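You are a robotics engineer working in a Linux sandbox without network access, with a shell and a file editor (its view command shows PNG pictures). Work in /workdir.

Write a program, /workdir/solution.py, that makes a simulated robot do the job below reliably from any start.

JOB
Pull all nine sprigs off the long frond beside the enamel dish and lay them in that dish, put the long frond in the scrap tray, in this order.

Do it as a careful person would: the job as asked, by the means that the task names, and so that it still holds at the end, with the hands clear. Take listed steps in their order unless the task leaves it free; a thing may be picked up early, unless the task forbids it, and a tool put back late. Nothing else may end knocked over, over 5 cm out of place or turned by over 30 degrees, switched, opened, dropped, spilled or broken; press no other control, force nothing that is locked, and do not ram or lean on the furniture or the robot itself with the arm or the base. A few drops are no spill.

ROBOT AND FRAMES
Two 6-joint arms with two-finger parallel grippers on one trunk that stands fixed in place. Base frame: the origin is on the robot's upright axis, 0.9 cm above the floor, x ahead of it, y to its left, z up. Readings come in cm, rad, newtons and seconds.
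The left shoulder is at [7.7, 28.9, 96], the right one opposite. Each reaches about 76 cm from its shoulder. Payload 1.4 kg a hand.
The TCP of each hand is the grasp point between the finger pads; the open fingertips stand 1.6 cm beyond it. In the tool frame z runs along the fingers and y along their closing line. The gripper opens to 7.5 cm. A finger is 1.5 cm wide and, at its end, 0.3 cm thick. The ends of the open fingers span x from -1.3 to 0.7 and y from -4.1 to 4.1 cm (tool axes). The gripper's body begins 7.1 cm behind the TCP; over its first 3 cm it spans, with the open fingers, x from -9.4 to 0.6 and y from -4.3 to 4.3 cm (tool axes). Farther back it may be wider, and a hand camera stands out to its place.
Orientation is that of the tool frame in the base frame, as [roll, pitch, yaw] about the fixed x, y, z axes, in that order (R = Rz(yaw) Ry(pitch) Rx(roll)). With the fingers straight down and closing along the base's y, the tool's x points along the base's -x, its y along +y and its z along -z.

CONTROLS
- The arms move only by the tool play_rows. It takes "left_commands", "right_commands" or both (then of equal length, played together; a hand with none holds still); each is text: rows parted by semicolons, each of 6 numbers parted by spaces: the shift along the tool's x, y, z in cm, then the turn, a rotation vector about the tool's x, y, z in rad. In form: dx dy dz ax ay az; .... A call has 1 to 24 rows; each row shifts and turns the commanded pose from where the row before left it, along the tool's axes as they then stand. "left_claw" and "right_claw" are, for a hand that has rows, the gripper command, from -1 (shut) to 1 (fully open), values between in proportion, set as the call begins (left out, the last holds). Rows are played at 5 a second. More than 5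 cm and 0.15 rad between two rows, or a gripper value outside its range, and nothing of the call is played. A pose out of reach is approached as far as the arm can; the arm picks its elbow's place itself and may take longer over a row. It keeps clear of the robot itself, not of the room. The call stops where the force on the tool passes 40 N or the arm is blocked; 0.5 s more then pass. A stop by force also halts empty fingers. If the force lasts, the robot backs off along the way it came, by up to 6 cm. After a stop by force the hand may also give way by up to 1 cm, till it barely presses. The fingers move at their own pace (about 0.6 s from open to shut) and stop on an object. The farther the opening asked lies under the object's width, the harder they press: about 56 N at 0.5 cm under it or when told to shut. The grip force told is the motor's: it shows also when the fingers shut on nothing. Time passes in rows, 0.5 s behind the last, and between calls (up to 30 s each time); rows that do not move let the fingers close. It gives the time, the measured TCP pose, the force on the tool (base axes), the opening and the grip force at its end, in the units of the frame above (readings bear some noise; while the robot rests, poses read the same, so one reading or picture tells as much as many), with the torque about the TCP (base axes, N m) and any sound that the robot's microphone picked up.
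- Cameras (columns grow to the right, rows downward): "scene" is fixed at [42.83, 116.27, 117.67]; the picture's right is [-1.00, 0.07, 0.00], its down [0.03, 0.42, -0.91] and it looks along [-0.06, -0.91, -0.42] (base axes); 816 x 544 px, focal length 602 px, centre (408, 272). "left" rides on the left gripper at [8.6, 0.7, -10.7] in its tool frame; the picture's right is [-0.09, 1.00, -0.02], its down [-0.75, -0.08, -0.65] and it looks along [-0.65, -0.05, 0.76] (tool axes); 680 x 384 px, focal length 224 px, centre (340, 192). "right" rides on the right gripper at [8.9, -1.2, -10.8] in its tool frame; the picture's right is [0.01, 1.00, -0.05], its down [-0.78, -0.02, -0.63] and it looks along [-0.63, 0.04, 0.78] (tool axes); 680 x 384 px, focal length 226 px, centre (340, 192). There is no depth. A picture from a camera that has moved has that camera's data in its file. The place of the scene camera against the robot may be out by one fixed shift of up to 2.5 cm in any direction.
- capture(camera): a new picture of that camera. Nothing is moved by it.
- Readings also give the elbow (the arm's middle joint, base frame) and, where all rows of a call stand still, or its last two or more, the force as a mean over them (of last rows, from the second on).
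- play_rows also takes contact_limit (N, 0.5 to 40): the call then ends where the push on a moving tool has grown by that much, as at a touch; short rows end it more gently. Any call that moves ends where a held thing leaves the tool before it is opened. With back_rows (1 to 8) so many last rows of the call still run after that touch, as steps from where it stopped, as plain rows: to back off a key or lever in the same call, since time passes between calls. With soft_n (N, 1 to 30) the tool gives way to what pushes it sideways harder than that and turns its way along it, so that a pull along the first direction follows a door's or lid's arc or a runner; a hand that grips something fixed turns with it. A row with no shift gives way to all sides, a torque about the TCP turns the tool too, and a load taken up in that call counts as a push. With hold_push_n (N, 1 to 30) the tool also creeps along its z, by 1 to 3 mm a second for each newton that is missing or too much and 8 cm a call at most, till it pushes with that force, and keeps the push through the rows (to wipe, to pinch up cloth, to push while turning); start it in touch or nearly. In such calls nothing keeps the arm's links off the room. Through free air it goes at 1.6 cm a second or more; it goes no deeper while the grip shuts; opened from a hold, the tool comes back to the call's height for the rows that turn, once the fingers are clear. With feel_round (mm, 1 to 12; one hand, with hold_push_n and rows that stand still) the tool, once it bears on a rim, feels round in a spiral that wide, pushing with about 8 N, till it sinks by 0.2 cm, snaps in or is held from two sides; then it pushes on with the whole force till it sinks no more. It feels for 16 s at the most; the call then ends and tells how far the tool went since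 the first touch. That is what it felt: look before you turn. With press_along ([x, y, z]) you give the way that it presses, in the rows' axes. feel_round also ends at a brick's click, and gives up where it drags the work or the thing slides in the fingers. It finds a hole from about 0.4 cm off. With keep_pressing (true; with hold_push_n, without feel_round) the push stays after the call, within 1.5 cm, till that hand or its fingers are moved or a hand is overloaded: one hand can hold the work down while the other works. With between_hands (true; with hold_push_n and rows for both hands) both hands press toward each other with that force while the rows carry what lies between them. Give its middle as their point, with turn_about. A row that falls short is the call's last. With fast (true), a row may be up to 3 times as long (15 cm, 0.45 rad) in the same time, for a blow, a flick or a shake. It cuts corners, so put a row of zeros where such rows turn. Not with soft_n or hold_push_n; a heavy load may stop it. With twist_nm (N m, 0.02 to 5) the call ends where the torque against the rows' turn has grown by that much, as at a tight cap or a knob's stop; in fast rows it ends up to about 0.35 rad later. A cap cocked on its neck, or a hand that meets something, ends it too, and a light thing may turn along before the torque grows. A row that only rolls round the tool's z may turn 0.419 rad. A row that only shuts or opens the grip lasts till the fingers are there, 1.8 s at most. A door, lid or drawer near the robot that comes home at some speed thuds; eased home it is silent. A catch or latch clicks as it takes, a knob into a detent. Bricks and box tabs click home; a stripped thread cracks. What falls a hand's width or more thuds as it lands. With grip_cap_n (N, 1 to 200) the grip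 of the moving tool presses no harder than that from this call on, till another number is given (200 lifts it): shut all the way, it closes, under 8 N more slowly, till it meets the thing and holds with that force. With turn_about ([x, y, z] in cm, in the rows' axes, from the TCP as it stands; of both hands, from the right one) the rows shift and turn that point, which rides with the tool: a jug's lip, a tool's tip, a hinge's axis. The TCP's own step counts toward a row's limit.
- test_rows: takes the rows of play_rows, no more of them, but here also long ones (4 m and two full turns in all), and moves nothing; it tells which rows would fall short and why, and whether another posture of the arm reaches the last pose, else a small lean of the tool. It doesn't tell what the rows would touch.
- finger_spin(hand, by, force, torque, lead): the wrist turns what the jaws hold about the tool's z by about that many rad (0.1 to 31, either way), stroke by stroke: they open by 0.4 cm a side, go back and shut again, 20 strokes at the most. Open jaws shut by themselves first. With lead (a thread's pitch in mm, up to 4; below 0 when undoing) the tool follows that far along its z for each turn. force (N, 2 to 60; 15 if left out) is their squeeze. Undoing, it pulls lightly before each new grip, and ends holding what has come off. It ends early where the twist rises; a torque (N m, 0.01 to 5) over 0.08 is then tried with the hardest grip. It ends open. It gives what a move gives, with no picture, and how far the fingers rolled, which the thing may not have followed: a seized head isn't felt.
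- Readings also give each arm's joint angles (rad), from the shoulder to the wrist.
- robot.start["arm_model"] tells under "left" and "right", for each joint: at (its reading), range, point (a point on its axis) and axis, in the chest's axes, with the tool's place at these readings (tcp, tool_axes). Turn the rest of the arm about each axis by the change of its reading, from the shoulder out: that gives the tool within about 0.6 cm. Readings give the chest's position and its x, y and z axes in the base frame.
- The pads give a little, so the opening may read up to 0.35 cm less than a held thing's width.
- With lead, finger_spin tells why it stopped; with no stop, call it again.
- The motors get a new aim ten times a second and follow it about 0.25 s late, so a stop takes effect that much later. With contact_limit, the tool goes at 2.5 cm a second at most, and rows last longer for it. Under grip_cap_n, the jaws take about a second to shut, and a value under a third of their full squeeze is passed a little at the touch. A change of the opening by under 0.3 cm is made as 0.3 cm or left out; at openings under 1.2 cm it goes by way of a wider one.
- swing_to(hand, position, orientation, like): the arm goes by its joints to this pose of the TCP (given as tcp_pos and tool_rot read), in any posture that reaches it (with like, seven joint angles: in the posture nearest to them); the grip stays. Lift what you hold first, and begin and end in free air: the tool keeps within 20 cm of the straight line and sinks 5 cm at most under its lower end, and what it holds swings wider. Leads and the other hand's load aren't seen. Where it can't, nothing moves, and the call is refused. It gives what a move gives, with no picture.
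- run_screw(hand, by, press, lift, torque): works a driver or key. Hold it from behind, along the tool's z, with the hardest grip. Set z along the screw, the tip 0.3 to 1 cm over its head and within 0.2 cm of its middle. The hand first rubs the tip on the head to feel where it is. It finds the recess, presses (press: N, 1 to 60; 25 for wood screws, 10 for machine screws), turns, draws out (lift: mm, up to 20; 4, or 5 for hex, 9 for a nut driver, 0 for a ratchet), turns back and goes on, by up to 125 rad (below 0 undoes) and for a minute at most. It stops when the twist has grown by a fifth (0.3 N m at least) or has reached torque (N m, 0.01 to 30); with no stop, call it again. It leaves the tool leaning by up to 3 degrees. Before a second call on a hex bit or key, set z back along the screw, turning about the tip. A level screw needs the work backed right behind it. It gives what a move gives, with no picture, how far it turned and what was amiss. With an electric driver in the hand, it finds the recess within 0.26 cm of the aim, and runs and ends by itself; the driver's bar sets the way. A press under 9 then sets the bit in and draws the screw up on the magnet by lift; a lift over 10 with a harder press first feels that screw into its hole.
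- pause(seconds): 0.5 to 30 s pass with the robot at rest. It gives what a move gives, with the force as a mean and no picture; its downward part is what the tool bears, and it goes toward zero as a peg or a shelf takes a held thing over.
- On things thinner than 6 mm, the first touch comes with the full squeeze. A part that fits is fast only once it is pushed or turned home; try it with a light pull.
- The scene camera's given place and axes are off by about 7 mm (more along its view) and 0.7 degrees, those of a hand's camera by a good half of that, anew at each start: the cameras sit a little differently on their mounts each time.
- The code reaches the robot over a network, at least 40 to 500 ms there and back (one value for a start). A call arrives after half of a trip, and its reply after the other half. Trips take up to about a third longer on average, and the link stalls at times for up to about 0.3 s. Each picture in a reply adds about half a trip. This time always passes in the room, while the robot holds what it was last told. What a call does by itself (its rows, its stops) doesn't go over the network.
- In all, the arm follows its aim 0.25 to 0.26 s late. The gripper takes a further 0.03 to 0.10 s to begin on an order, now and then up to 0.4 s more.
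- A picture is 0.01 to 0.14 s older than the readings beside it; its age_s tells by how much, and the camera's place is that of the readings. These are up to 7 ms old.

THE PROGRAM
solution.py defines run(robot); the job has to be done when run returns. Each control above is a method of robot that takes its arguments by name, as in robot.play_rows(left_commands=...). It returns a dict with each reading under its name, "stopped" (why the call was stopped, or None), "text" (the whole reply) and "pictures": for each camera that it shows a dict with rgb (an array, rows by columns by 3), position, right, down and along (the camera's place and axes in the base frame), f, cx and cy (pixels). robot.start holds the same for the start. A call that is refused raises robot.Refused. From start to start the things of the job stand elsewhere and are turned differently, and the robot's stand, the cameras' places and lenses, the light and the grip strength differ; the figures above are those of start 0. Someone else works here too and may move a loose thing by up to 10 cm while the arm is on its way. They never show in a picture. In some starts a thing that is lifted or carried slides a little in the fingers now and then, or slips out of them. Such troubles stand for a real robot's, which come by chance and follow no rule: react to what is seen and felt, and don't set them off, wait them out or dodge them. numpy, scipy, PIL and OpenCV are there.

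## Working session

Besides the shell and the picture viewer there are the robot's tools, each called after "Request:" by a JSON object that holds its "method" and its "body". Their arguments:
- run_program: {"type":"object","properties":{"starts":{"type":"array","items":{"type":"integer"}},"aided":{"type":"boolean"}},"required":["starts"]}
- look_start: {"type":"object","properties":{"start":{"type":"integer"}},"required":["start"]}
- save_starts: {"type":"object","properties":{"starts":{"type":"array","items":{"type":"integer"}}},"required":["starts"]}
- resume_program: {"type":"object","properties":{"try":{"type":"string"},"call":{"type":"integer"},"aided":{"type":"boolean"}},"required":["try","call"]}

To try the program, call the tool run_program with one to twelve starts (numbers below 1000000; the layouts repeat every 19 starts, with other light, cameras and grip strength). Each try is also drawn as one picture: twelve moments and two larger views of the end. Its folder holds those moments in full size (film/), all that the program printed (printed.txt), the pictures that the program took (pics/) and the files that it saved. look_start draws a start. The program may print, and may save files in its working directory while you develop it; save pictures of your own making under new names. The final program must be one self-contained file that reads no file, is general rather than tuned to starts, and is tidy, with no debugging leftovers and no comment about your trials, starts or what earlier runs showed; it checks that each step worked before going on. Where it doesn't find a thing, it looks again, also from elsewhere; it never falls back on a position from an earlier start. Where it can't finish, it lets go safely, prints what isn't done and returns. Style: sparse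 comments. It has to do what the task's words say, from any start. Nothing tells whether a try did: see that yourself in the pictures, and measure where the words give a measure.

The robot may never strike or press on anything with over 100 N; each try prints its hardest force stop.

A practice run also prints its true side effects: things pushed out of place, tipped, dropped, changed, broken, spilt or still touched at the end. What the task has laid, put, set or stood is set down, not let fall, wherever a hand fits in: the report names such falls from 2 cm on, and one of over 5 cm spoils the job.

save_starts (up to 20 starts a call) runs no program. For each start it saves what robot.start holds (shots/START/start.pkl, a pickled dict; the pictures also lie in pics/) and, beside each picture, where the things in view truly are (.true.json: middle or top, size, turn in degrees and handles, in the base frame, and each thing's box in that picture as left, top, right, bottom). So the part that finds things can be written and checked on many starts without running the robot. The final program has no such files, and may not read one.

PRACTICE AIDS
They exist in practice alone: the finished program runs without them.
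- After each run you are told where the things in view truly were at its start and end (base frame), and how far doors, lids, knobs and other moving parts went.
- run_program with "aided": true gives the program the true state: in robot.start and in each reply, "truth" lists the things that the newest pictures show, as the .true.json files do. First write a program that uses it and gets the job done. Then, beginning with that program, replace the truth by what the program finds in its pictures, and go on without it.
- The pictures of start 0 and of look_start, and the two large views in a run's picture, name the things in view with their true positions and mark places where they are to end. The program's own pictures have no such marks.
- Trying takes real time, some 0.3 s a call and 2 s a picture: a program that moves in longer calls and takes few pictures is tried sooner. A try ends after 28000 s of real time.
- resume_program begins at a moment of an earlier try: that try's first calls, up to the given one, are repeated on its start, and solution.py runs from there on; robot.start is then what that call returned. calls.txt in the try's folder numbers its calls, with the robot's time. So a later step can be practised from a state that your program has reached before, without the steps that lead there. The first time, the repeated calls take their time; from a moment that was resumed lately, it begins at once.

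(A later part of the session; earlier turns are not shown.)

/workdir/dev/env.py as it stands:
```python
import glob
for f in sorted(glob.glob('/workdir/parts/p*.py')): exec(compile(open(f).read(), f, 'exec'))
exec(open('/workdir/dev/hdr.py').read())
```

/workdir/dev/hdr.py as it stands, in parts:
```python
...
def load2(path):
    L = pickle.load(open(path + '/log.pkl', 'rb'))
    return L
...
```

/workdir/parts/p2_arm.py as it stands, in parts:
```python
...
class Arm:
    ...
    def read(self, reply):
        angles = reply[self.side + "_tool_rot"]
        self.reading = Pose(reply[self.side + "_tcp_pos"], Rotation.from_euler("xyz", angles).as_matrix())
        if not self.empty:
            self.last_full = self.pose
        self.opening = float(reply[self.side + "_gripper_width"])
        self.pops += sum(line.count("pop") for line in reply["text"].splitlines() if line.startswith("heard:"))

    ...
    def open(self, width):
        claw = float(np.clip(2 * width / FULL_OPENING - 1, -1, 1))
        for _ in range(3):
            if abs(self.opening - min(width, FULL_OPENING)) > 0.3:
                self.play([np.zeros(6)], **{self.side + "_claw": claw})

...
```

View /workdir/v/a.png

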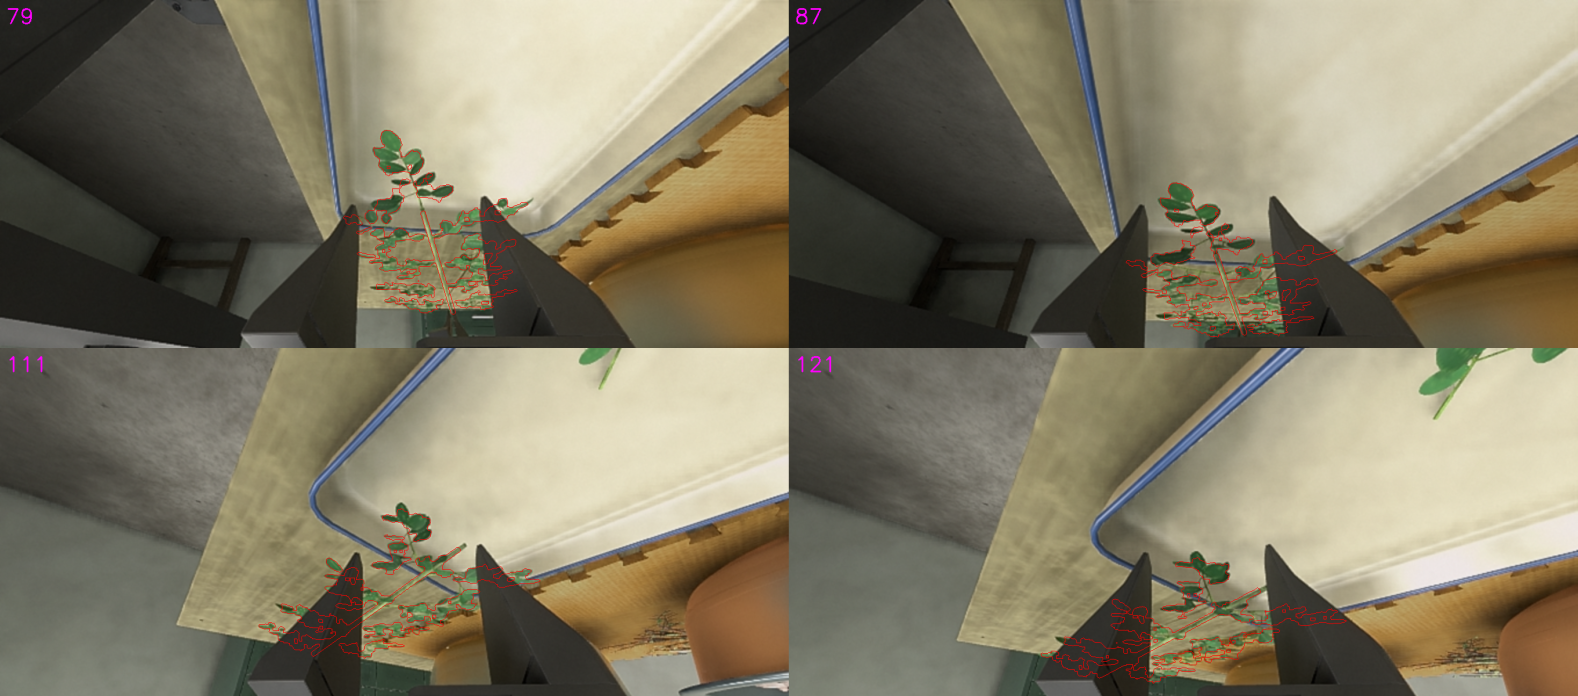

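```bash
cd /workdir; cat dev/t21.py; cat dev/hdr.py | head -70; python3 dev/t21.py runs/030_start{109,110,112,113,99,101}
```

```text
exec(open('/workdir/dev/env.py').read())
import re
R=[]
for run in sys.argv[1:]:
    L=load2(run); N=open(run+'/notes.txt').read().splitlines()
    M=[(int(m[1]),int(m[2]),np.array(m[3].split(),float),float(m[4]),np.array(m[5].split(),float),float(m[6])) for l in N if (m:=re.match(r'\[(\d+) .*MEET left \[(\d)\].*tips \[(.*?)\] (\S+) \[(.*?)\] w (\S+)',l))]
    for i,r in enumerate(L):
        c=r.get('call',('',{}))[1]
        if c.get('grip_cap_n',99)<6 and 'left_claw' in c and 'grip_cap_n' not in L[i-1]['call'][1]:
            m=[m for m in M if m[0]<i][-1]; W=[]
            for q in L[i:]:
                if q['call'][1].get('left_claw',-1)>-1: break
                if 'left_gripper_width' in q:
                    w=q['left_gripper_width']; P='pop' in q['text']
                    if not W or abs(w-last)>.12 or P: W.append(f"{w:.2f}/{q['left_gripper_force']:.0f}"+'P'*P); last=w
            R.append((m[1],(m[3]+90)%180-90,run[-3:].strip('t'),i,m[2][:2],m[3],m[4],m[5],' '.join(W[:5]),'LOST'*(last<.5)))
for r in sorted(R,key=lambda r:r[:2]): print(r[0],*r[2:])
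f=true_frond(L[0])
for s in things(L[0],'leafy sprig'): print(f.inverse(s['centre']),s['size'])
import pickle, time, warnings, glob, json, sys
np.set_printoptions(linewidth=200, suppress=True, precision=2)
def note(*a): print(*[np.round(x, 2) if isinstance(x, (float, np.floating)) else x for x in a])
def load(path):
    L = pickle.load(open(path + '/log.pkl', 'rb')); cur = {}; out = []
    for r in L:
        cur = {**cur, **r}; out.append(cur)
    return out
def things(r, name): return [x for x in r['truth'] if x['name'] == name]
def true_frond(r):
    f = things(r, 'long frond')[0]; a = np.radians(f['yaw'])
    return Pose.level(np.array(f['centre']) - 16.5*heading(a) - .3*UP, a)
class Fake:
    def __init__(s, start): s.start = start
def view_of(arm, r):
    arm.read({**r, 'text': ''}); return arm.view(r['pictures'][arm.side])
def u8(x, lo, hi):
    return cv2.cvtColor(np.uint8(np.clip((np.nan_to_num(np.float32(x), nan=lo) - lo) / (hi - lo), 0, 1) * 255), cv2.COLOR_GRAY2BGR)
def sheet(ims, cols, path='v/a.png', scale=1):
    h = max(i.shape[0] for i in ims); w = max(i.shape[1] for i in ims)
    ims = [np.pad(i, ((0, h - i.shape[0]), (0, w - i.shape[1]), (0, 0))) for i in ims]
    while len(ims) % cols: ims.append(ims[0] * 0)
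    o = np.vstack([np.hstack(ims[i:i + cols]) for i in range(0, len(ims), cols)])
    cv2.imwrite(path, cv2.resize(o, None, fx=scale, fy=scale, interpolation=cv2.INTER_AREA if scale < 1 else cv2.INTER_CUBIC))
def load2(path):
    L = pickle.load(open(path + '/log.pkl', 'rb'))
    return L
def with_pics(path, i, r):
    r = dict(r); r['pictures'] = {c: {**p, 'rgb': cv2.imdecode(p['rgb'], 1)} for c, p in (r.get('pictures') or {}).items()}
    return r
class Done(BaseException): pass
class Replay:
    class Refused(Exception): pass
    def __init__(s, path, upto=10**9):
        s.path = path; s.L = load2(path); s.i = 0; s.start = with_pics(path, 0, s.L[0]); s.upto = min(upto, len(s.L) - 1)
    def __getattr__(s, name):
        def call(**kw):
            if s.i >= s.upto: raise Done()
            s.i += 1
            assert s.L[s.i]['call'][0] == name, ('replay diverged', s.i)
            return with_pics(s.path, s.i, s.L[s.i])
        return call
def load_sights(path):
    L = load2(path); model, S = pickle.load(open(path + '/sights.pkl', 'rb'))
    F = Frond.__new__(Frond); F.leaves, F.hulls, F.debug = model
    def views(s):
        out = []
        for i, cam, tool, opening, clutter in s['views']:
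            pic = list(with_pics(path, i, L[i])['pictures'].values())[0]
            v = View(pic, Pose(*cam), Pose(*tool), opening, np.eye(3)); v.clutter = np.unpackbits(clutter).reshape(v.leaf.shape) > 0; out.append(v)
        return out
    return L, F, {s['call']: s for s in S}, views
def overlay(v, F, pose, sprigs, color=(0, 0, 255), k=2):
    im = cv2.resize(v.rgb[..., ::-1], None, fx=k, fy=k, interpolation=cv2.INTER_CUBIC)
    m = np.zeros(im.shape[:2], np.uint8); P = pose(F.cloud(sprigs)[0]); px = np.round((v.pixels(P) + .5) * k - .5).astype(int)
    ok = (px >= 0).all(1) & (px < m.shape[::-1]).all(1); m[px[ok, 1], px[ok, 0]] = 1
    m = cv2.morphologyEx(m, cv2.MORPH_CLOSE, np.ones((2 * k + 1,) * 2))
    im[cv2.dilate(m, disc(1)) > m] = color
    return im
_stores = {}
def job_at(run, call):
    import io
    store = _stores.get(run) or _stores.setdefault(run, pickle.load(open(f'{run}/snaps.pkl', 'rb')))
    class U(pickle.Unpickler):
        def persistent_load(s, name): return None if name == 'robot' else store[name] if name[0] == '#' else globals()[name]
    job = Job.__new__(Job); job.__dict__ = U(io.BytesIO(store[max(k for k in store if isinstance(k, int) and k <= call)])).load()
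    return job
def view_at(job, L, call):
    j = max(i for i in range(call + 1) if 'left_tcp_pos' in L[i])
    job.left.read(L[j]); job.right.read(L[j])
0 112 407 [ 8.83 -4.1 ] -87.57 [-0.52 -0.15] 5.32 5.72/0 5.36/2 4.45/6P 1.48/0 0.00/0 LOST
0 113 421 [ 9.18 -4.15] 125.07 [-0.52  0.15] 4.79 3.89/16 3.89/4P 
1 109 295 [8.28 3.25] -80.32 [-0.24 -0.3 ] 5.44 5.08/1 4.61/4P 
1 112 371 [8.53 3.59] -117.57 [-0.52 -0.15] 4.82 4.03/14 4.03/4P 
1 113 390 [8.56 3.62] -117.57 [-0.52 -0.15] 4.87 4.32/3 4.32/3P 
2 110 289 [16.9  -3.77] -82.5 [-0.39  0.  ] 5.42 3.74/4P 2.49/0 0.00/36 LOST
2 113 359 [16.77 -3.54] -75.0 [-0.39  0.  ] 5.09 4.64/2 4.64/2P 
2 101 226 [16.44 -3.26] -73.92 [-0.24 -0.15] 5.16 4.77/2 4.77/2P 
2 109 268 [16.99 -3.78] 120.0 [-0.25  0.  ] 4.98 4.49/1 4.09/4P 
2 112 271 [17.49 -4.18] 135.0 [-0.52  0.  ] 4.54 3.89/2 3.92/4P 3.10/0 1.30/0 0.00/38 LOST
3 110 187 [17.14  4.14] -135.0 [-0.64  0.  ] 4.86 4.77/1 3.76/0P 0.00/20 LOST
3 112 247 [16.99  4.05] -135.0 [-0.64  0.  ] 4.76 4.81/2 2.00/0P 0.00/13 LOST
3 101 200 [17.08  4.04] -135.0 [-0.64  0.  ] 4.86 4.71/1 3.10/0P 0.00/33 LOST
3 109 237 [17.21  4.3 ] -120.0 [-0.25  0.  ] 4.64 4.26/1 4.29/2P 
3 113 330 [17.13  4.26] -120.0 [-0.25  0.  ] 4.63 4.10/3 4.10/2P 
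4 109 211 [25.15 -3.97] -52.5 [-0.25  0.  ] 4.52 3.94/3 3.94/3P 
4 110 163 [25.12 -4.06] -52.5 [-0.25  0.  ] 4.57 3.94/2 3.94/3P 
4 112 218 [24.89 -4.01] -52.5 [-0.25  0.  ] 4.48 3.91/3 3.89/3P 
4 113 253 [25.   -3.98] 127.5 [-0.39  0.  ] 4.57 4.21/2 4.21/2P 
4 101 172 [25.1  -4.08] -52.5 [-0.25  0.  ] 4.5 4.18/1 4.18/1P 
4 99 240 [24.83 -3.95] 131.86 [-0.64  0.15] 4.44 3.84/13 
4 99 282 [24.83 -3.95] 131.86 [-0.64  0.15] 4.44 3.63/15 3.15/5 
5 99 178 [25.2  3.8] -127.5 [-0.52  0.  ] 4.38 3.57/3 3.30/16P 
5 109 185 [24.68  2.98] -105.0 [-0.25  0.  ] 4.62 4.23/1 4.23/2P 3.89/7 
5 110 140 [24.62  2.95] -105.0 [-0.25  0.  ] 4.65 4.09/1 4.09/1P 
5 112 150 [24.48  3.13] -105.0 [-0.25  0.  ] 4.56 4.03/2 
5 112 171 [24.48  3.13] -105.0 [-0.25  0.  ] 4.56 4.10/2 3.76/5 
5 112 192 [24.48  3.13] -105.0 [-0.25  0.  ] 4.56 3.65/16 3.64/4P 
5 113 221 [24.56  2.94] -105.0 [-0.25  0.  ] 4.6 4.00/16 3.78/7 3.78/5P 
5 101 148 [24.59  2.97] -105.0 [-0.25  0.  ] 4.64 4.14/2 4.14/2P 
6 99 152 [31.   -3.08] -73.25 [-0.39 -0.15] 4.52 4.08/1 4.08/2P 
6 112 123 [32.26 -4.94] -60.0 [-0.25  0.  ] 3.41 3.19/2 3.01/13 2.72/4 2.72/4P 1.04/0 LOST
6 113 146 [32.3  -4.76] -60.0 [-0.25  0.  ] 3.56 3.24/2 3.08/2 2.46/0 
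6 113 167 [32.3  -4.76] -60.0 [-0.25  0.  ] 3.56 2.97/5 0.54/7 
6 113 192 [32.3  -4.76] -60.0 [-0.25  0.  ] 3.56 2.94/6 2.94/5P 
6 110 123 [32.49 -4.46] -52.5 [-0.25  0.  ] 3.86 1.47/0P 0.00/10 LOST
6 101 124 [32.4  -4.29] -52.5 [-0.25  0.  ] 3.87 3.59/1 3.59/2P 
6 109 160 [32.07 -3.29] -37.5 [-0.25  0.  ] 4.36 3.86/2 3.89/3P 
7 110 96 [33.01  3.8 ] -142.5 [-0.25  0.  ] 4.2 4.46/1 4.28/0P 4.00/4 
7 99 122 [32.49  3.47] -142.5 [-0.39  0.  ] 4.4 0.00/37P LOST
7 109 101 [31.84  3.12] -112.5 [-0.25  0.  ] 4.78 4.58/1 4.58/1P 4.12/3 
7 112 100 [31.42  3.02] -112.5 [-0.25  0.  ] 4.71 4.36/2 4.36/1P 
7 113 117 [31.59  3.01] -112.5 [-0.25  0.  ] 4.75 4.40/2 4.40/2P 
7 101 98 [31.71  3.09] -112.5 [-0.25  0.  ] 4.78 4.54/1 4.54/1P 
8 109 76 [37.05  0.04] 172.5 [-0.25  0.  ] 4.29 3.97/3 3.97/3P 
8 110 70 [36.96  0.1 ] 172.5 [-0.25  0.  ] 4.58 3.96/2 3.94/2P 
8 112 76 [36.54  0.08] 172.5 [-0.25  0.  ] 4.48 4.01/2 4.01/1P 
8 113 86 [36.81  0.09] 172.5 [-0.25  0.  ] 4.58 3.97/3 3.97/2P 
8 99 88 [36.57  0.07] 172.5 [-0.39  0.  ] 4.42 4.05/2 4.05/1P 2.40/0 1.20/0 0.06/0 LOST
8 101 73 [36.95  0.12] 172.5 [-0.25  0.  ] 4.54 4.22/1 4.22/1P 
[ 9.15 -4.36  0.9 ] [6.1, 8.1, 1.8]
[8.69 4.5  0.9 ] [5.5, 8.4, 1.8]
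[16.7  -3.93  0.9 ] [5.6, 7.2, 1.8]
[16.35  4.34  0.9 ] [5.1, 8.1, 1.8]
[24.48 -3.49  0.9 ] [5.4, 6.6, 1.8]
[24.7   3.49  0.9 ] [5.7, 6.4, 1.8]
[31.07 -3.34  0.9 ] [4.4, 6.5, 1.8]
[31.61  3.09  0.9 ] [5.6, 5.4, 1.8]
[36.74  0.26  0.9 ] [6.6, 4.5, 1.8]
```

```bash
cd /workdir; ls runs | tr '\n' ' '; python3 dev/t21.py $(for r in runs/0{1[2-9],2[0-3]}_*; do [ -f $r/log.pkl ] && grep -q "learnt ERR" $r/notes.txt && grep -q "tips.* w " $r/notes.txt && echo $r; done) 2>&1 | sed 's/  */ /g' | head -120
```

```text
002_start6 003_start7 005_start7 006_start7 007_start11 007_start13 007_start4 007_start5 007_start6 008_start1 008_start10 008_start14 008_start15 008_start16 008_start17 008_start2 008_start3 008_start8 008_start9 009_start0 009_start11 009_start13 009_start18 009_start4 010_start7 011_start7 012_start7 013_start1 013_start10 013_start16 013_start2 013_start3 013_start9 014_start45 014_start49 014_start51 014_start57 015_start64 015_start68 015_start70 015_start76 016_start64 017_start64 018_start64 019_start64 020_start64 021_start64 022_start64 023_start77 023_start80 023_start81 023_start82 023_start84 023_start88 024_start84 025_start84 026_start84 027_start84 028_start84 029_start82 030_start101 030_start109 030_start110 030_start112 030_start113 030_start99 0 68 325 [ 9.12 -3.77] -90.0 [-0.25 0. ] 5.33 5.12/5 4.03/0P 2.51/0 0.00/27 LOST
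0 77 293 [ 9.07 -3.34] -87.82 [-0.24 -0.3 ] 5.32 4.90/2 2.17/0P 
0 81 284 [ 9.29 -3.51] -87.82 [-0.24 -0.3 ] 5.35 4.98/3 4.96/3P 3.32/0 1.21/0 0.05/0 LOST
0 70 385 [ 9.21 -4.21] 115.12 [-0.5 0.3] 4.89 4.45/2 4.45/2P 
0 64 307 [ 8.91 -3.72] -62.62 [-0.5 -0.3] 4.9 4.64/2 4.41/16P 3.80/20 
0 84 389 [10.26 -5.11] 127.5 [-0.52 0. ] 4.73 3.87/4 3.90/5P 
1 77 261 [8.64 3.75] -87.82 [-0.24 -0.3 ] 5.27 5.11/2 3.92/0P 1.36/0 0.00/46 LOST
1 81 265 [8.86 3.53] -80.32 [-0.24 -0.3 ] 5.44 5.12/1 4.30/0P 1.29/0 0.00/30 LOST
1 70 310 [9.08 4.17] -120.0 [-0.52 0. ] 4.87 4.25/7 4.17/2P 3.86/8 
1 68 296 [8.76 3.66] -110.07 [-0.52 -0.15] 4.92 4.55/3 4.52/2P 4.03/5 
1 84 357 [8.86 3.82] -95.07 [-0.52 -0.15] 5.22 4.81/1 4.42/2P 
1 64 279 [8.6 3.27] -92.62 [-0.5 -0.3] 5.13 4.72/2 4.72/2P 
2 64 220 [16.71 -3.42] -75.0 [-0.39 0. ] 5.15 4.62/2 4.60/2P 
2 68 268 [16.56 -3.18] -75.0 [-0.25 0. ] 5.1 4.59/4 4.55/2P 
2 70 275 [16.55 -3.27] -75.0 [-0.25 0. ] 5.19 4.60/2 4.13/6P 
2 81 238 [16.82 -3.08] -75.0 [-0.25 0. ] 5.15 4.47/3 4.45/3P 
2 84 330 [16.93 -3.08] -75.0 [-0.25 0. ] 5.27 4.47/3 4.47/3P 
2 77 231 [16.39 -3.05] -67.5 [-0.25 0. ] 4.89 4.27/2 4.27/2P 
3 70 242 [16.93 4.2 ] -120.0 [-0.25 0. ] 4.67 3.90/6 3.86/4P 
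3 64 194 [16.85 3.98] -112.5 [-0.25 0. ] 4.64 4.18/2 4.16/2P 
3 68 240 [16.78 4.03] -112.5 [-0.25 0. ] 4.6 4.03/4 4.03/2P 
3 77 202 [16.91 4.4 ] -112.5 [-0.25 0. ] 4.56 3.81/12 3.67/6 3.67/5P 
3 81 212 [17.15 4.31] -112.5 [-0.25 0. ] 4.66 4.49/2 4.06/2P 
3 84 305 [17.4 4.61] -112.5 [-0.25 0. ] 4.76 4.29/2 4.26/1P 
4 64 165 [24.96 -4.23] -60.0 [-0.25 0. ] 4.61 3.78/17 3.25/17 3.38/6 3.40/5P 
4 70 208 [24.68 -4. ] -60.0 [-0.25 0. ] 4.63 3.98/8 2.34/0P 0.00/0 LOST
4 77 175 [24.56 -3.83] -60.0 [-0.25 0. ] 4.46 4.09/3 4.09/3P 
4 68 172 [24.79 -4.08] -58.92 [-0.24 -0.15] 4.45 4.06/14 3.86/6 3.86/5P 3.73/3 
4 81 185 [25.31 -4.04] -52.5 [-0.25 0. ] 4.49 4.17/2 4.17/1P 
4 82 182 [25.03 -3.93] -52.5 [-0.25 0. ] 4.45 3.82/12 3.71/5P 
4 84 231 [25.5 -4.13] -52.5 [-0.25 0. ] 4.52 3.77/16 3.69/5P 
4 88 204 [25.63 -4.8 ] 127.5 [-0.52 0. ] 4.32 4.39/2 4.39/1P 4.07/11 
4 80 210 [25.83 -4.66] 135.0 [-0.52 0. ] 4.33 3.90/3 3.90/2P 
5 80 170 [25.87 4.81] -127.5 [-0.52 0. ] 4.17 3.26/10 2.94/7 2.98/6P 
5 64 137 [24.58 3.05] -105.0 [-0.25 0. ] 4.65 4.16/2 4.14/2P 
5 70 176 [24.39 3.09] -105.0 [-0.25 0. ] 4.64 4.10/2 4.10/2P 
5 76 158 [24.69 3.13] -105.0 [-0.25 0. ] 4.73 4.15/4 4.10/1P 3.66/4 
5 84 201 [25.13 3.68] -105.0 [-0.25 0. ] 4.86 4.34/2 3.80/4P 
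5 68 145 [24.41 2.99] -103.92 [-0.24 -0.15] 4.62 4.49/3 3.99/0 3.96/4P 
5 77 152 [24.38 3.2 ] -97.5 [-0.25 0. ] 4.73 0.00/46P LOST
5 81 159 [24.8 3.07] -97.5 [-0.25 0. ] 4.9 4.33/2 4.33/2P 
5 82 150 [24.68 3.06] -97.5 [-0.25 0. ] 4.81 4.54/1 4.22/11P 3.73/7 
5 88 173 [24.68 3.27] -96.42 [-0.24 -0.15] 4.88 4.71/2 4.71/1P 3.61/0 1.52/0 0.02/0 LOST
6 76 130 [31.26 -2.63] -75.0 [-0.25 0. ] 4.54 3.89/3 3.49/5P 
6 82 120 [32.28 -4.46] -60.0 [-0.25 0. ] 3.71 3.02/0 2.82/3 2.93/4P 
6 64 118 [32.47 -4.54] -52.5 [-0.25 0. ] 3.8 3.42/2 3.04/18 0.00/24P LOST
6 68 118 [32.29 -4.4 ] -52.5 [-0.25 0. ] 3.71 3.27/13 3.17/4P 
6 70 149 [32.21 -4.51] -52.5 [-0.25 0. ] 3.81 3.24/5 2.15/0P 0.00/46 LOST
6 77 123 [31.94 -4.2 ] -52.5 [-0.25 0. ] 3.7 3.81/1 3.18/3 3.22/6P 
6 80 134 [32.77 -4.88] 127.5 [-0.25 0. ] 3.63 3.41/2 2.96/7 2.98/6P 
6 88 145 [32.3 -4.35] -52.5 [-0.25 0. ] 3.81 3.13/20 3.08/6P 
6 81 133 [31.7 -3.02] -45.0 [-0.25 0. ] 4.48 3.76/7 3.69/6P 
6 84 172 [32.17 -3.14] -37.5 [-0.25 0. ] 4.57 4.06/2 4.06/2P 
7 68 93 [32.33 3.55] -142.5 [-0.25 0. ] 4.38 4.39/5 4.32/1P 
7 70 127 [32.3 3.64] -142.5 [-0.25 0. ] 4.42 0.00/46P LOST
7 76 103 [32.74 3.64] -142.5 [-0.25 0. ] 4.38 4.33/3 4.32/2P 
7 84 109 [33.37 3.86] -142.5 [-0.25 0. ] 4.48 4.47/2 3.17/2 1.40/0 
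7 84 132 [33.37 3.86] -142.5 [-0.25 0. ] 4.48 4.29/2 4.29/2P 3.54/0 1.14/0 0.00/2 LOST
7 64 92 [31.58 2.95] -112.5 [-0.25 0. ] 4.78 4.07/4 4.20/4P 
7 77 92 [31.33 3.21] -112.5 [-0.25 0. ] 4.61 4.20/3 4.20/3P 
7 80 105 [31.68 3.26] -112.5 [-0.39 0. ] 4.83 4.38/2 4.38/2P 
7 81 98 [31.95 3.26] -112.5 [-0.25 0. ] 4.75 4.56/2 4.56/1P 
7 82 97 [31.77 3.22] -112.5 [-0.25 0. ] 4.73 4.56/1 4.54/2P 
7 88 112 [31.72 3.19] -112.5 [-0.25 0. ] 4.7 4.39/2 4.39/1P 
8 64 69 [36.91 0.05] 165.0 [-0.25 0. ] 4.49 3.86/3 3.72/3P 
8 68 68 [36.61 0.03] 165.0 [-0.25 0. ] 4.2 3.89/3 3.73/3P 
8 70 77 [36.47 0.12] 165.0 [-0.25 0. ] 4.38 3.78/4 3.74/2P 
8 76 77 [37.02 0.08] 165.0 [-0.25 0. ] 4.39 3.88/3 3.86/2P 
8 84 78 [37.19 0.17] -15.0 [-0.25 0. ] 4.55 3.77/4 3.77/4P 
8 77 68 [36.58 0.12] 172.5 [-0.25 0. ] 4.44 3.95/2 3.95/3P 
8 80 73 [36.97 0.13] 172.5 [-0.25 0. ] 4.52 3.74/5 3.74/5P 
8 81 70 [37.28 0.1 ] 172.5 [-0.25 0. ] 4.48 4.22/2 4.22/1P 
8 82 71 [37.13 0.1 ] 172.5 [-0.25 0. ] 4.5 4.22/1 4.22/1P 
8 88 83 [37.01 0.06] 172.5 [-0.25 0. ] 4.55 3.96/3 3.96/2P 
[ 9.18 -4.36 1. ] [6.1, 8.1, 1.8]
[8.77 4.57 1. ] [5.5, 8.4, 1.8]
[16.75 -3.89 1. ] [5.6, 7.2, 1.8]
[16.42 4.36 1. ] [5.1, 8.1, 1.8]
[24.47 -3.59 1. ] [5.4, 6.6, 1.8]
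[24.69 3.52 1. ] [5.7, 6.4, 1.8]
[31.08 -3.43 1. ] [4.4, 6.5, 1.8]
[31.71 3.01 1. ] [5.6, 5.4, 1.8]
[36.77 0.21 1. ] [6.6, 4.5, 1.8]
```

```bash
cd /workdir; cat dev/t27.py; python3 dev/t27.py runs/030_start112 runs/030_start{109,110,112,113,99,101}
```

```text
exec(open('/workdir/dev/env.py').read())
import re
L,F,S,views=load_sights(sys.argv[1])
grid,green,leafy=F.debug;k=2.6
im=np.where(leafy[...,None],cv2.applyColorMap(np.uint8(grid[...,2]/2.4*255),cv2.COLORMAP_JET),u8(green,-.1,.6)//2)
im=cv2.resize(im,None,fx=k,fy=k)
px=lambda p:np.int32((np.asarray(p)[...,:2]-grid[0,0,:2])*14*k)
for i,h in enumerate(F.hulls):
    cv2.polylines(im,[px(h)],True,(255,255,255))
    if len(sys.argv)==2:
        G=sorted(edge_grasps(h,F.leaves[i].mean(0)[:2],F.outline(range(i))),key=lambda g:g.cost)
        print(i,[(round(np.degrees(hand_yaw(g.tool))),round(float(g.cost),1),round(float(g.width),1)) for g in G if g.tool.R[2,2]==G[0].tool.R[2,2] and hand_yaw(g.tool)<=0])
        for g in G[:1]:
            for s in(-1,1): cv2.polylines(im,[px(g.tool([[x,s*g.width/2,1.6] for x in(-1.3,.7)]))],False,(0,255,0),2)
for run in sys.argv[2:]:
    L=load2(run); N=open(run+'/notes.txt').read().splitlines()
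    M=[(int(m[1]),int(m[2]),np.array(m[3].split(),float),float(m[4]),float(m[6])) for l in N if (m:=re.match(r'\[(\d+) .*MEET left \[(\d)\].*tips \[(.*?)\] (\S+) \[(.*?)\] w (\S+)',l))]
    for i,r in enumerate(L):
        c=r.get('call',('',{}))[1]
        if c.get('grip_cap_n',99)<6 and 'left_claw' in c:
            m=[m for m in M if m[0]<i][-1];W=[]
            for q in L[i:]:
                if q['call'][1].get('left_claw',-1)>-1: break
                if 'left_gripper_width' in q: W.append(q['left_gripper_width'])
            col=(0,0,255) if min(W[:5])<2 else (0,255,255) if W[0]-min(W[:6])>.25 else (0,255,0);P=Pose.level(m[2],np.radians(m[3]))
            for s in(-1,1): cv2.polylines(im,[px(P([[x,s*(m[4]/2+np.random.rand()*.4),0] for x in(-.7,1.3)]))],False,col,1)
cv2.imwrite('v/a.png',im[::-1])
```

View /workdir/v/a.png

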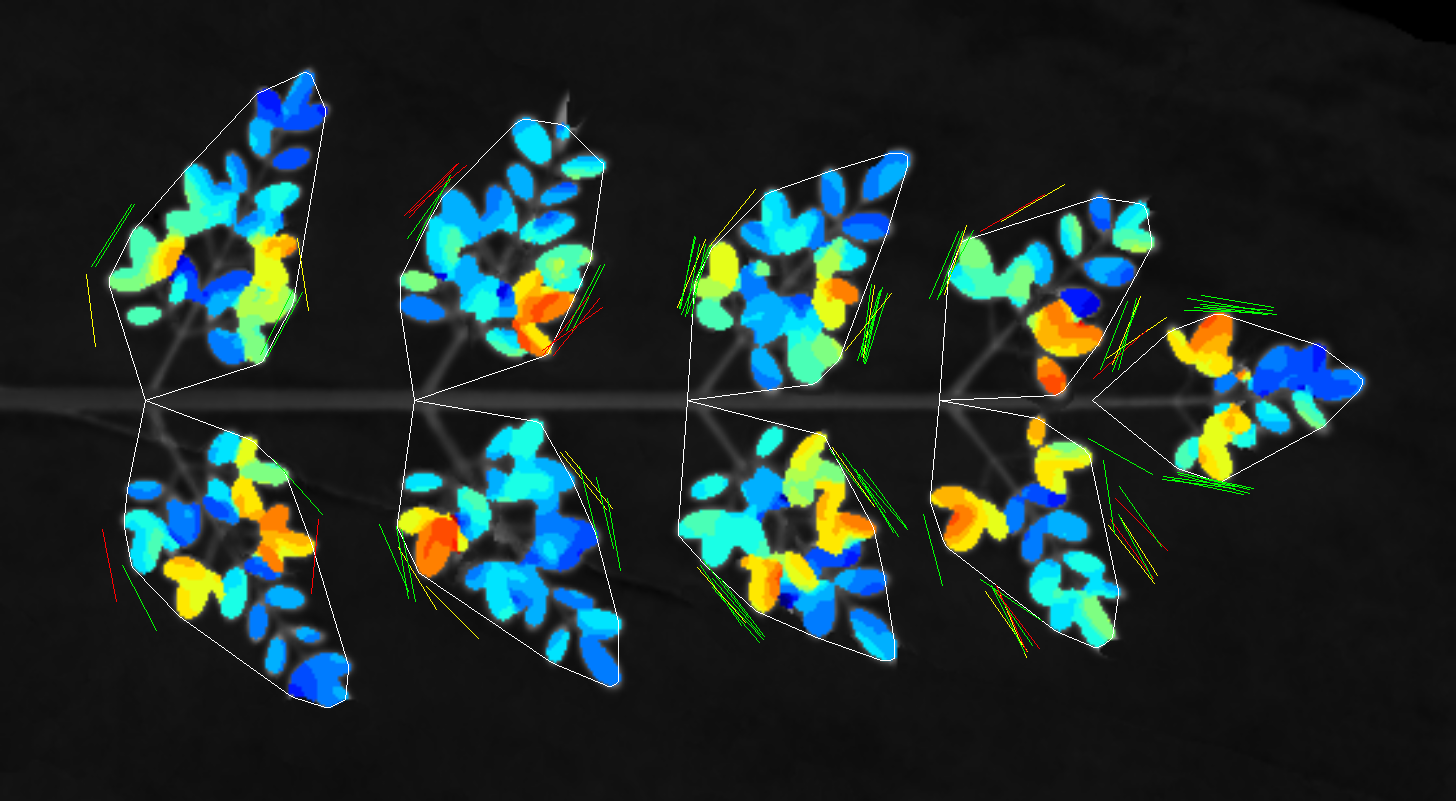

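```bash
cd /workdir; cat > dev/t29.py <<'E'
exec(open('/workdir/dev/env.py').read())
for run in sys.argv[1:]:
    L=load2(run);print(run)
    for i,r in enumerate(L):
        c=r.get('call',('',{}))[1]
        if c.get('grip_cap_n',99)<6 and 'left_claw' in c:
            j=max(k for k in range(i) if 't' in L[k] and 'left_gripper_width' in L[k]);t=L[j]['t'];o=[f"{i} cap{c['grip_cap_n']} from {L[j]['left_gripper_width']}"]
            for q in L[i:i+8]:
                if q['call'][1].get('left_claw',-1)>-1: break
                if 'left_gripper_width' in q: o.append(f"+{q['t']-t:.1f}:{q['left_gripper_width']:.2f}/{q['left_gripper_force']:.1f}"+'P'*('pop' in q['text']));t=q['t']
            print(*o)
print(L[i-1]['text'][:0])
E
python3 dev/t29.py runs/030_start{112,113,99}; python3 - <<'E'
exec(open('/workdir/dev/env.py').read())
L=load2('runs/030_start113');print(L[221]['text'][:900])
E
```

```text
runs/030_start112
76 cap1.5 from 6.89 +4.5:4.01/1.6 +0.9:4.01/1.7 +1.4:4.01/1.3 +1.3:4.01/1.5 +1.8:4.01/1.3P +1.0:4.01/1.5 +1.7:4.01/1.5 +2.5:4.01/1.7
100 cap1.5 from 5.92 +2.7:4.36/1.6 +0.9:4.36/1.7 +1.4:4.36/2.2 +1.3:4.36/1.3 +1.8:4.36/1.4P +1.0:4.36/2.2 +2.3:4.36/1.6 +3.0:4.36/1.6
123 cap1.5 from 5.36 +3.8:3.19/1.7 +0.9:3.19/0.8 +1.9:3.01/13.1 +1.8:2.72/4.3 +1.8:2.72/4.3P +0.9:2.72/4.0 +2.2:2.72/4.0 +3.2:1.04/0.2
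150 cap1.5 from 6.86 +4.3:4.03/2.4 +0.9:4.03/1.8 +1.4:4.03/2.6 +1.3:4.03/2.4 +1.8:4.03/2.5
171 cap3.0 from 6.84 +3.7:4.10/2.0 +1.5:3.76/5.0 +0.9:3.76/5.5 +1.8:3.74/4.2 +1.7:3.76/5.3 +2.0:3.76/5.2
192 cap4.5 from 6.86 +4.4:3.65/16.4 +0.9:3.65/5.7 +2.2:3.65/6.3 +2.1:3.64/4.2P +1.4:3.64/4.9 +2.5:3.64/4.6 +3.2:3.64/4.5
218 cap1.5 from 6.43 +4.1:3.91/3.0 +1.0:3.91/3.0 +1.3:3.89/2.6P +1.4:3.89/2.9 +2.8:3.89/2.6 +3.7:3.91/2.8 +1.3:3.89/1.7
247 cap1.5 from 6.68 +3.1:4.81/1.7 +1.0:4.81/0.7 +2.6:2.00/0.0P +1.4:0.00/12.6 +4.2:0.00/12.3
271 cap1.5 from 6.41 +4.2:3.89/2.0 +1.0:3.92/4.3 +1.3:3.92/3.7P +1.6:3.92/3.9 +4.5:3.92/4.0 +2.2:3.10/0.2 +1.3:1.30/0.1
371 cap1.5 from 6.95 +4.2:4.03/13.5 +0.9:4.03/4.3 +1.4:4.03/4.3P +1.5:4.03/4.1 +4.6:4.03/4.0 +1.0:4.03/4.5 +1.7:4.03/4.5 +0.8:4.03/4.6
407 cap1.5 from 7.51 +3.3:5.72/0.5 +1.5:5.36/2.2 +0.9:5.36/2.4 +1.5:4.45/5.9P +2.9:1.48/0.0 +0.7:0.00/0.1
runs/030_start113
86 cap1.5 from 6.99 +3.8:3.97/3.0 +1.1:3.97/3.2 +1.4:3.97/3.5 +1.4:3.97/3.0 +1.8:3.97/2.4P +1.1:3.97/2.5 +1.8:3.97/3.3 +2.5:3.97/2.1
117 cap1.5 from 5.97 +3.1:4.40/1.8 +1.0:4.40/2.3 +1.4:4.40/2.1 +1.4:4.40/1.9 +1.8:4.40/2.2P +1.0:4.40/1.7 +2.4:4.40/1.8 +1.1:4.40/0.9
146 cap1.5 from 5.4 +4.1:3.24/2.1 +1.0:3.24/1.6 +1.4:3.21/1.0 +1.4:3.08/1.8 +1.1:2.46/0.1
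167 cap3.0 from 5.48 +4.3:2.97/5.0 +1.0:2.97/5.3 +1.8:2.94/4.4 +1.9:2.94/4.7 +2.8:0.54/7.1
192 cap4.5 from 5.51 +4.1:2.94/5.6 +1.0:2.94/5.8 +2.2:2.94/4.9P +2.0:2.94/4.9 +2.6:2.94/5.5 +2.2:2.94/5.2 +1.3:2.94/5.4
221 cap1.5 from 6.83 +4.4:4.00/15.9 +1.6:3.78/6.6 +1.0:3.78/5.2 +1.4:3.78/5.0P +1.4:3.78/4.4 +2.7:3.78/5.7 +1.0:3.78/5.6 +3.3:3.78/5.3
253 cap1.5 from 6.37 +3.4:4.21/1.8 +1.1:4.21/2.3 +1.4:4.21/1.8 +1.4:4.21/1.8 +1.8:4.21/2.0P +1.0:4.21/2.0 +3.6:4.21/1.6 +2.5:4.21/1.7
330 cap1.5 from 6.91 +4.3:4.10/2.6 +1.0:4.10/3.0 +1.4:4.10/2.1P +1.4:4.10/2.5 +4.3:4.10/2.4 +1.1:4.10/2.5 +1.9:4.10/2.2 +1.0:4.10/2.0
359 cap1.5 from 6.8 +3.7:4.64/2.4 +1.0:4.64/1.3 +1.5:4.64/1.7P +1.6:4.64/1.4 +4.2:4.64/2.4 +2.3:4.64/1.3 +1.1:4.64/1.8
390 cap1.5 from 6.94 +4.1:4.32/2.9 +1.0:4.32/3.3 +1.4:4.32/2.8P +1.6:4.32/2.9 +4.5:4.32/2.9 +1.0:4.32/2.8 +3.0:4.32/3.1 +0.8:4.32/3.1
421 cap1.5 from 7.02 +4.7:3.89/16.2 +1.0:3.89/4.4 +1.5:3.89/3.8P +1.6:3.89/3.9 +4.6:3.89/4.0 +3.6:3.89/4.7 +1.1:3.89/4.2
runs/030_start99
88 cap1.5 from 6.81 +3.7:4.05/2.0 +1.0:4.05/1.9 +1.4:4.05/2.0 +1.4:4.05/1.7 +1.7:4.05/1.2P +1.0:4.05/1.7 +2.2:4.05/1.8 +2.2:2.40/0.1
122 cap1.5 from 6.36 +6.1:0.00/37.4P +1.0:0.00/37.2
152 cap1.5 from 5.64 +2.9:4.08/1.4 +1.0:4.11/2.2 +1.3:4.08/2.1 +1.4:4.08/1.4 +1.8:4.08/1.5P +1.4:4.08/1.1 +2.6:4.08/1.8 +2.0:4.08/1.7
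178 cap1.5 from 6.48 +4.2:3.57/3.3 +1.0:3.57/2.9 +1.4:3.57/2.8 +1.3:3.57/3.0 +2.4:3.30/16.1P +1.0:3.30/5.1 +3.8:3.30/4.5 +1.0:3.30/5.4
240 cap1.5 from 6.09 +3.7:3.84/13.4 +1.6:3.72/5.2 +1.3:3.72/4.0 +1.4:3.72/4.2 +1.8:3.72/4.8
282 cap3.0 from 6.12 +4.2:3.63/15.4 +1.6:3.15/5.2 +1.0:3.18/5.3 +1.7:3.18/5.1 +1.8:3.18/5.5 +2.0:3.18/6.5

t: 309.7
left_tcp_pos: [46.44, 1.67, 80.08]
left_tool_rot: [-3.141, 0.24, 2.977]
left_contact_force: [-0.9, -0.9, 0.2]
left_mean force: [0.03, -0.14, -0.04]
left_torque: [0.06, -0.01, -0.04]
left_gripper_width: 4.0
left_gripper_force: 15.9
left_joint angles: [0.607, 0.967, 0.0, 1.107, 0.853, 1.672, 0.431]
left_elbow: [25.51, 16.49, 111.01]
right_tcp_pos: [51.12, -19.95, 80.67]
right_tool_rot: [3.115, 0.295, 1.67]
right_contact_force: [1.0, -0.6, 0.6]
right_mean force: [-0.15, 0.2, 0.13]
right_torque: [-0.02, 0.02, -0.03]
right_gripper_width: 0.41
right_gripper_force: 58.1
right_joint angles: [0.234, 0.862, 0.0, 1.269, 1.025, 1.866, 1.703]
right_elbow: [27.41, -24.9, 113.21]
left joints allow a turn about the tool's z of: [2.618, -1.571]
chest position: [0.02, -0.0, 95.97]
chest axes: [[1.0, 0.0, 0.0], [0.0, 1.0, 0.0], [0.0, 0.0, 1.0]]
```

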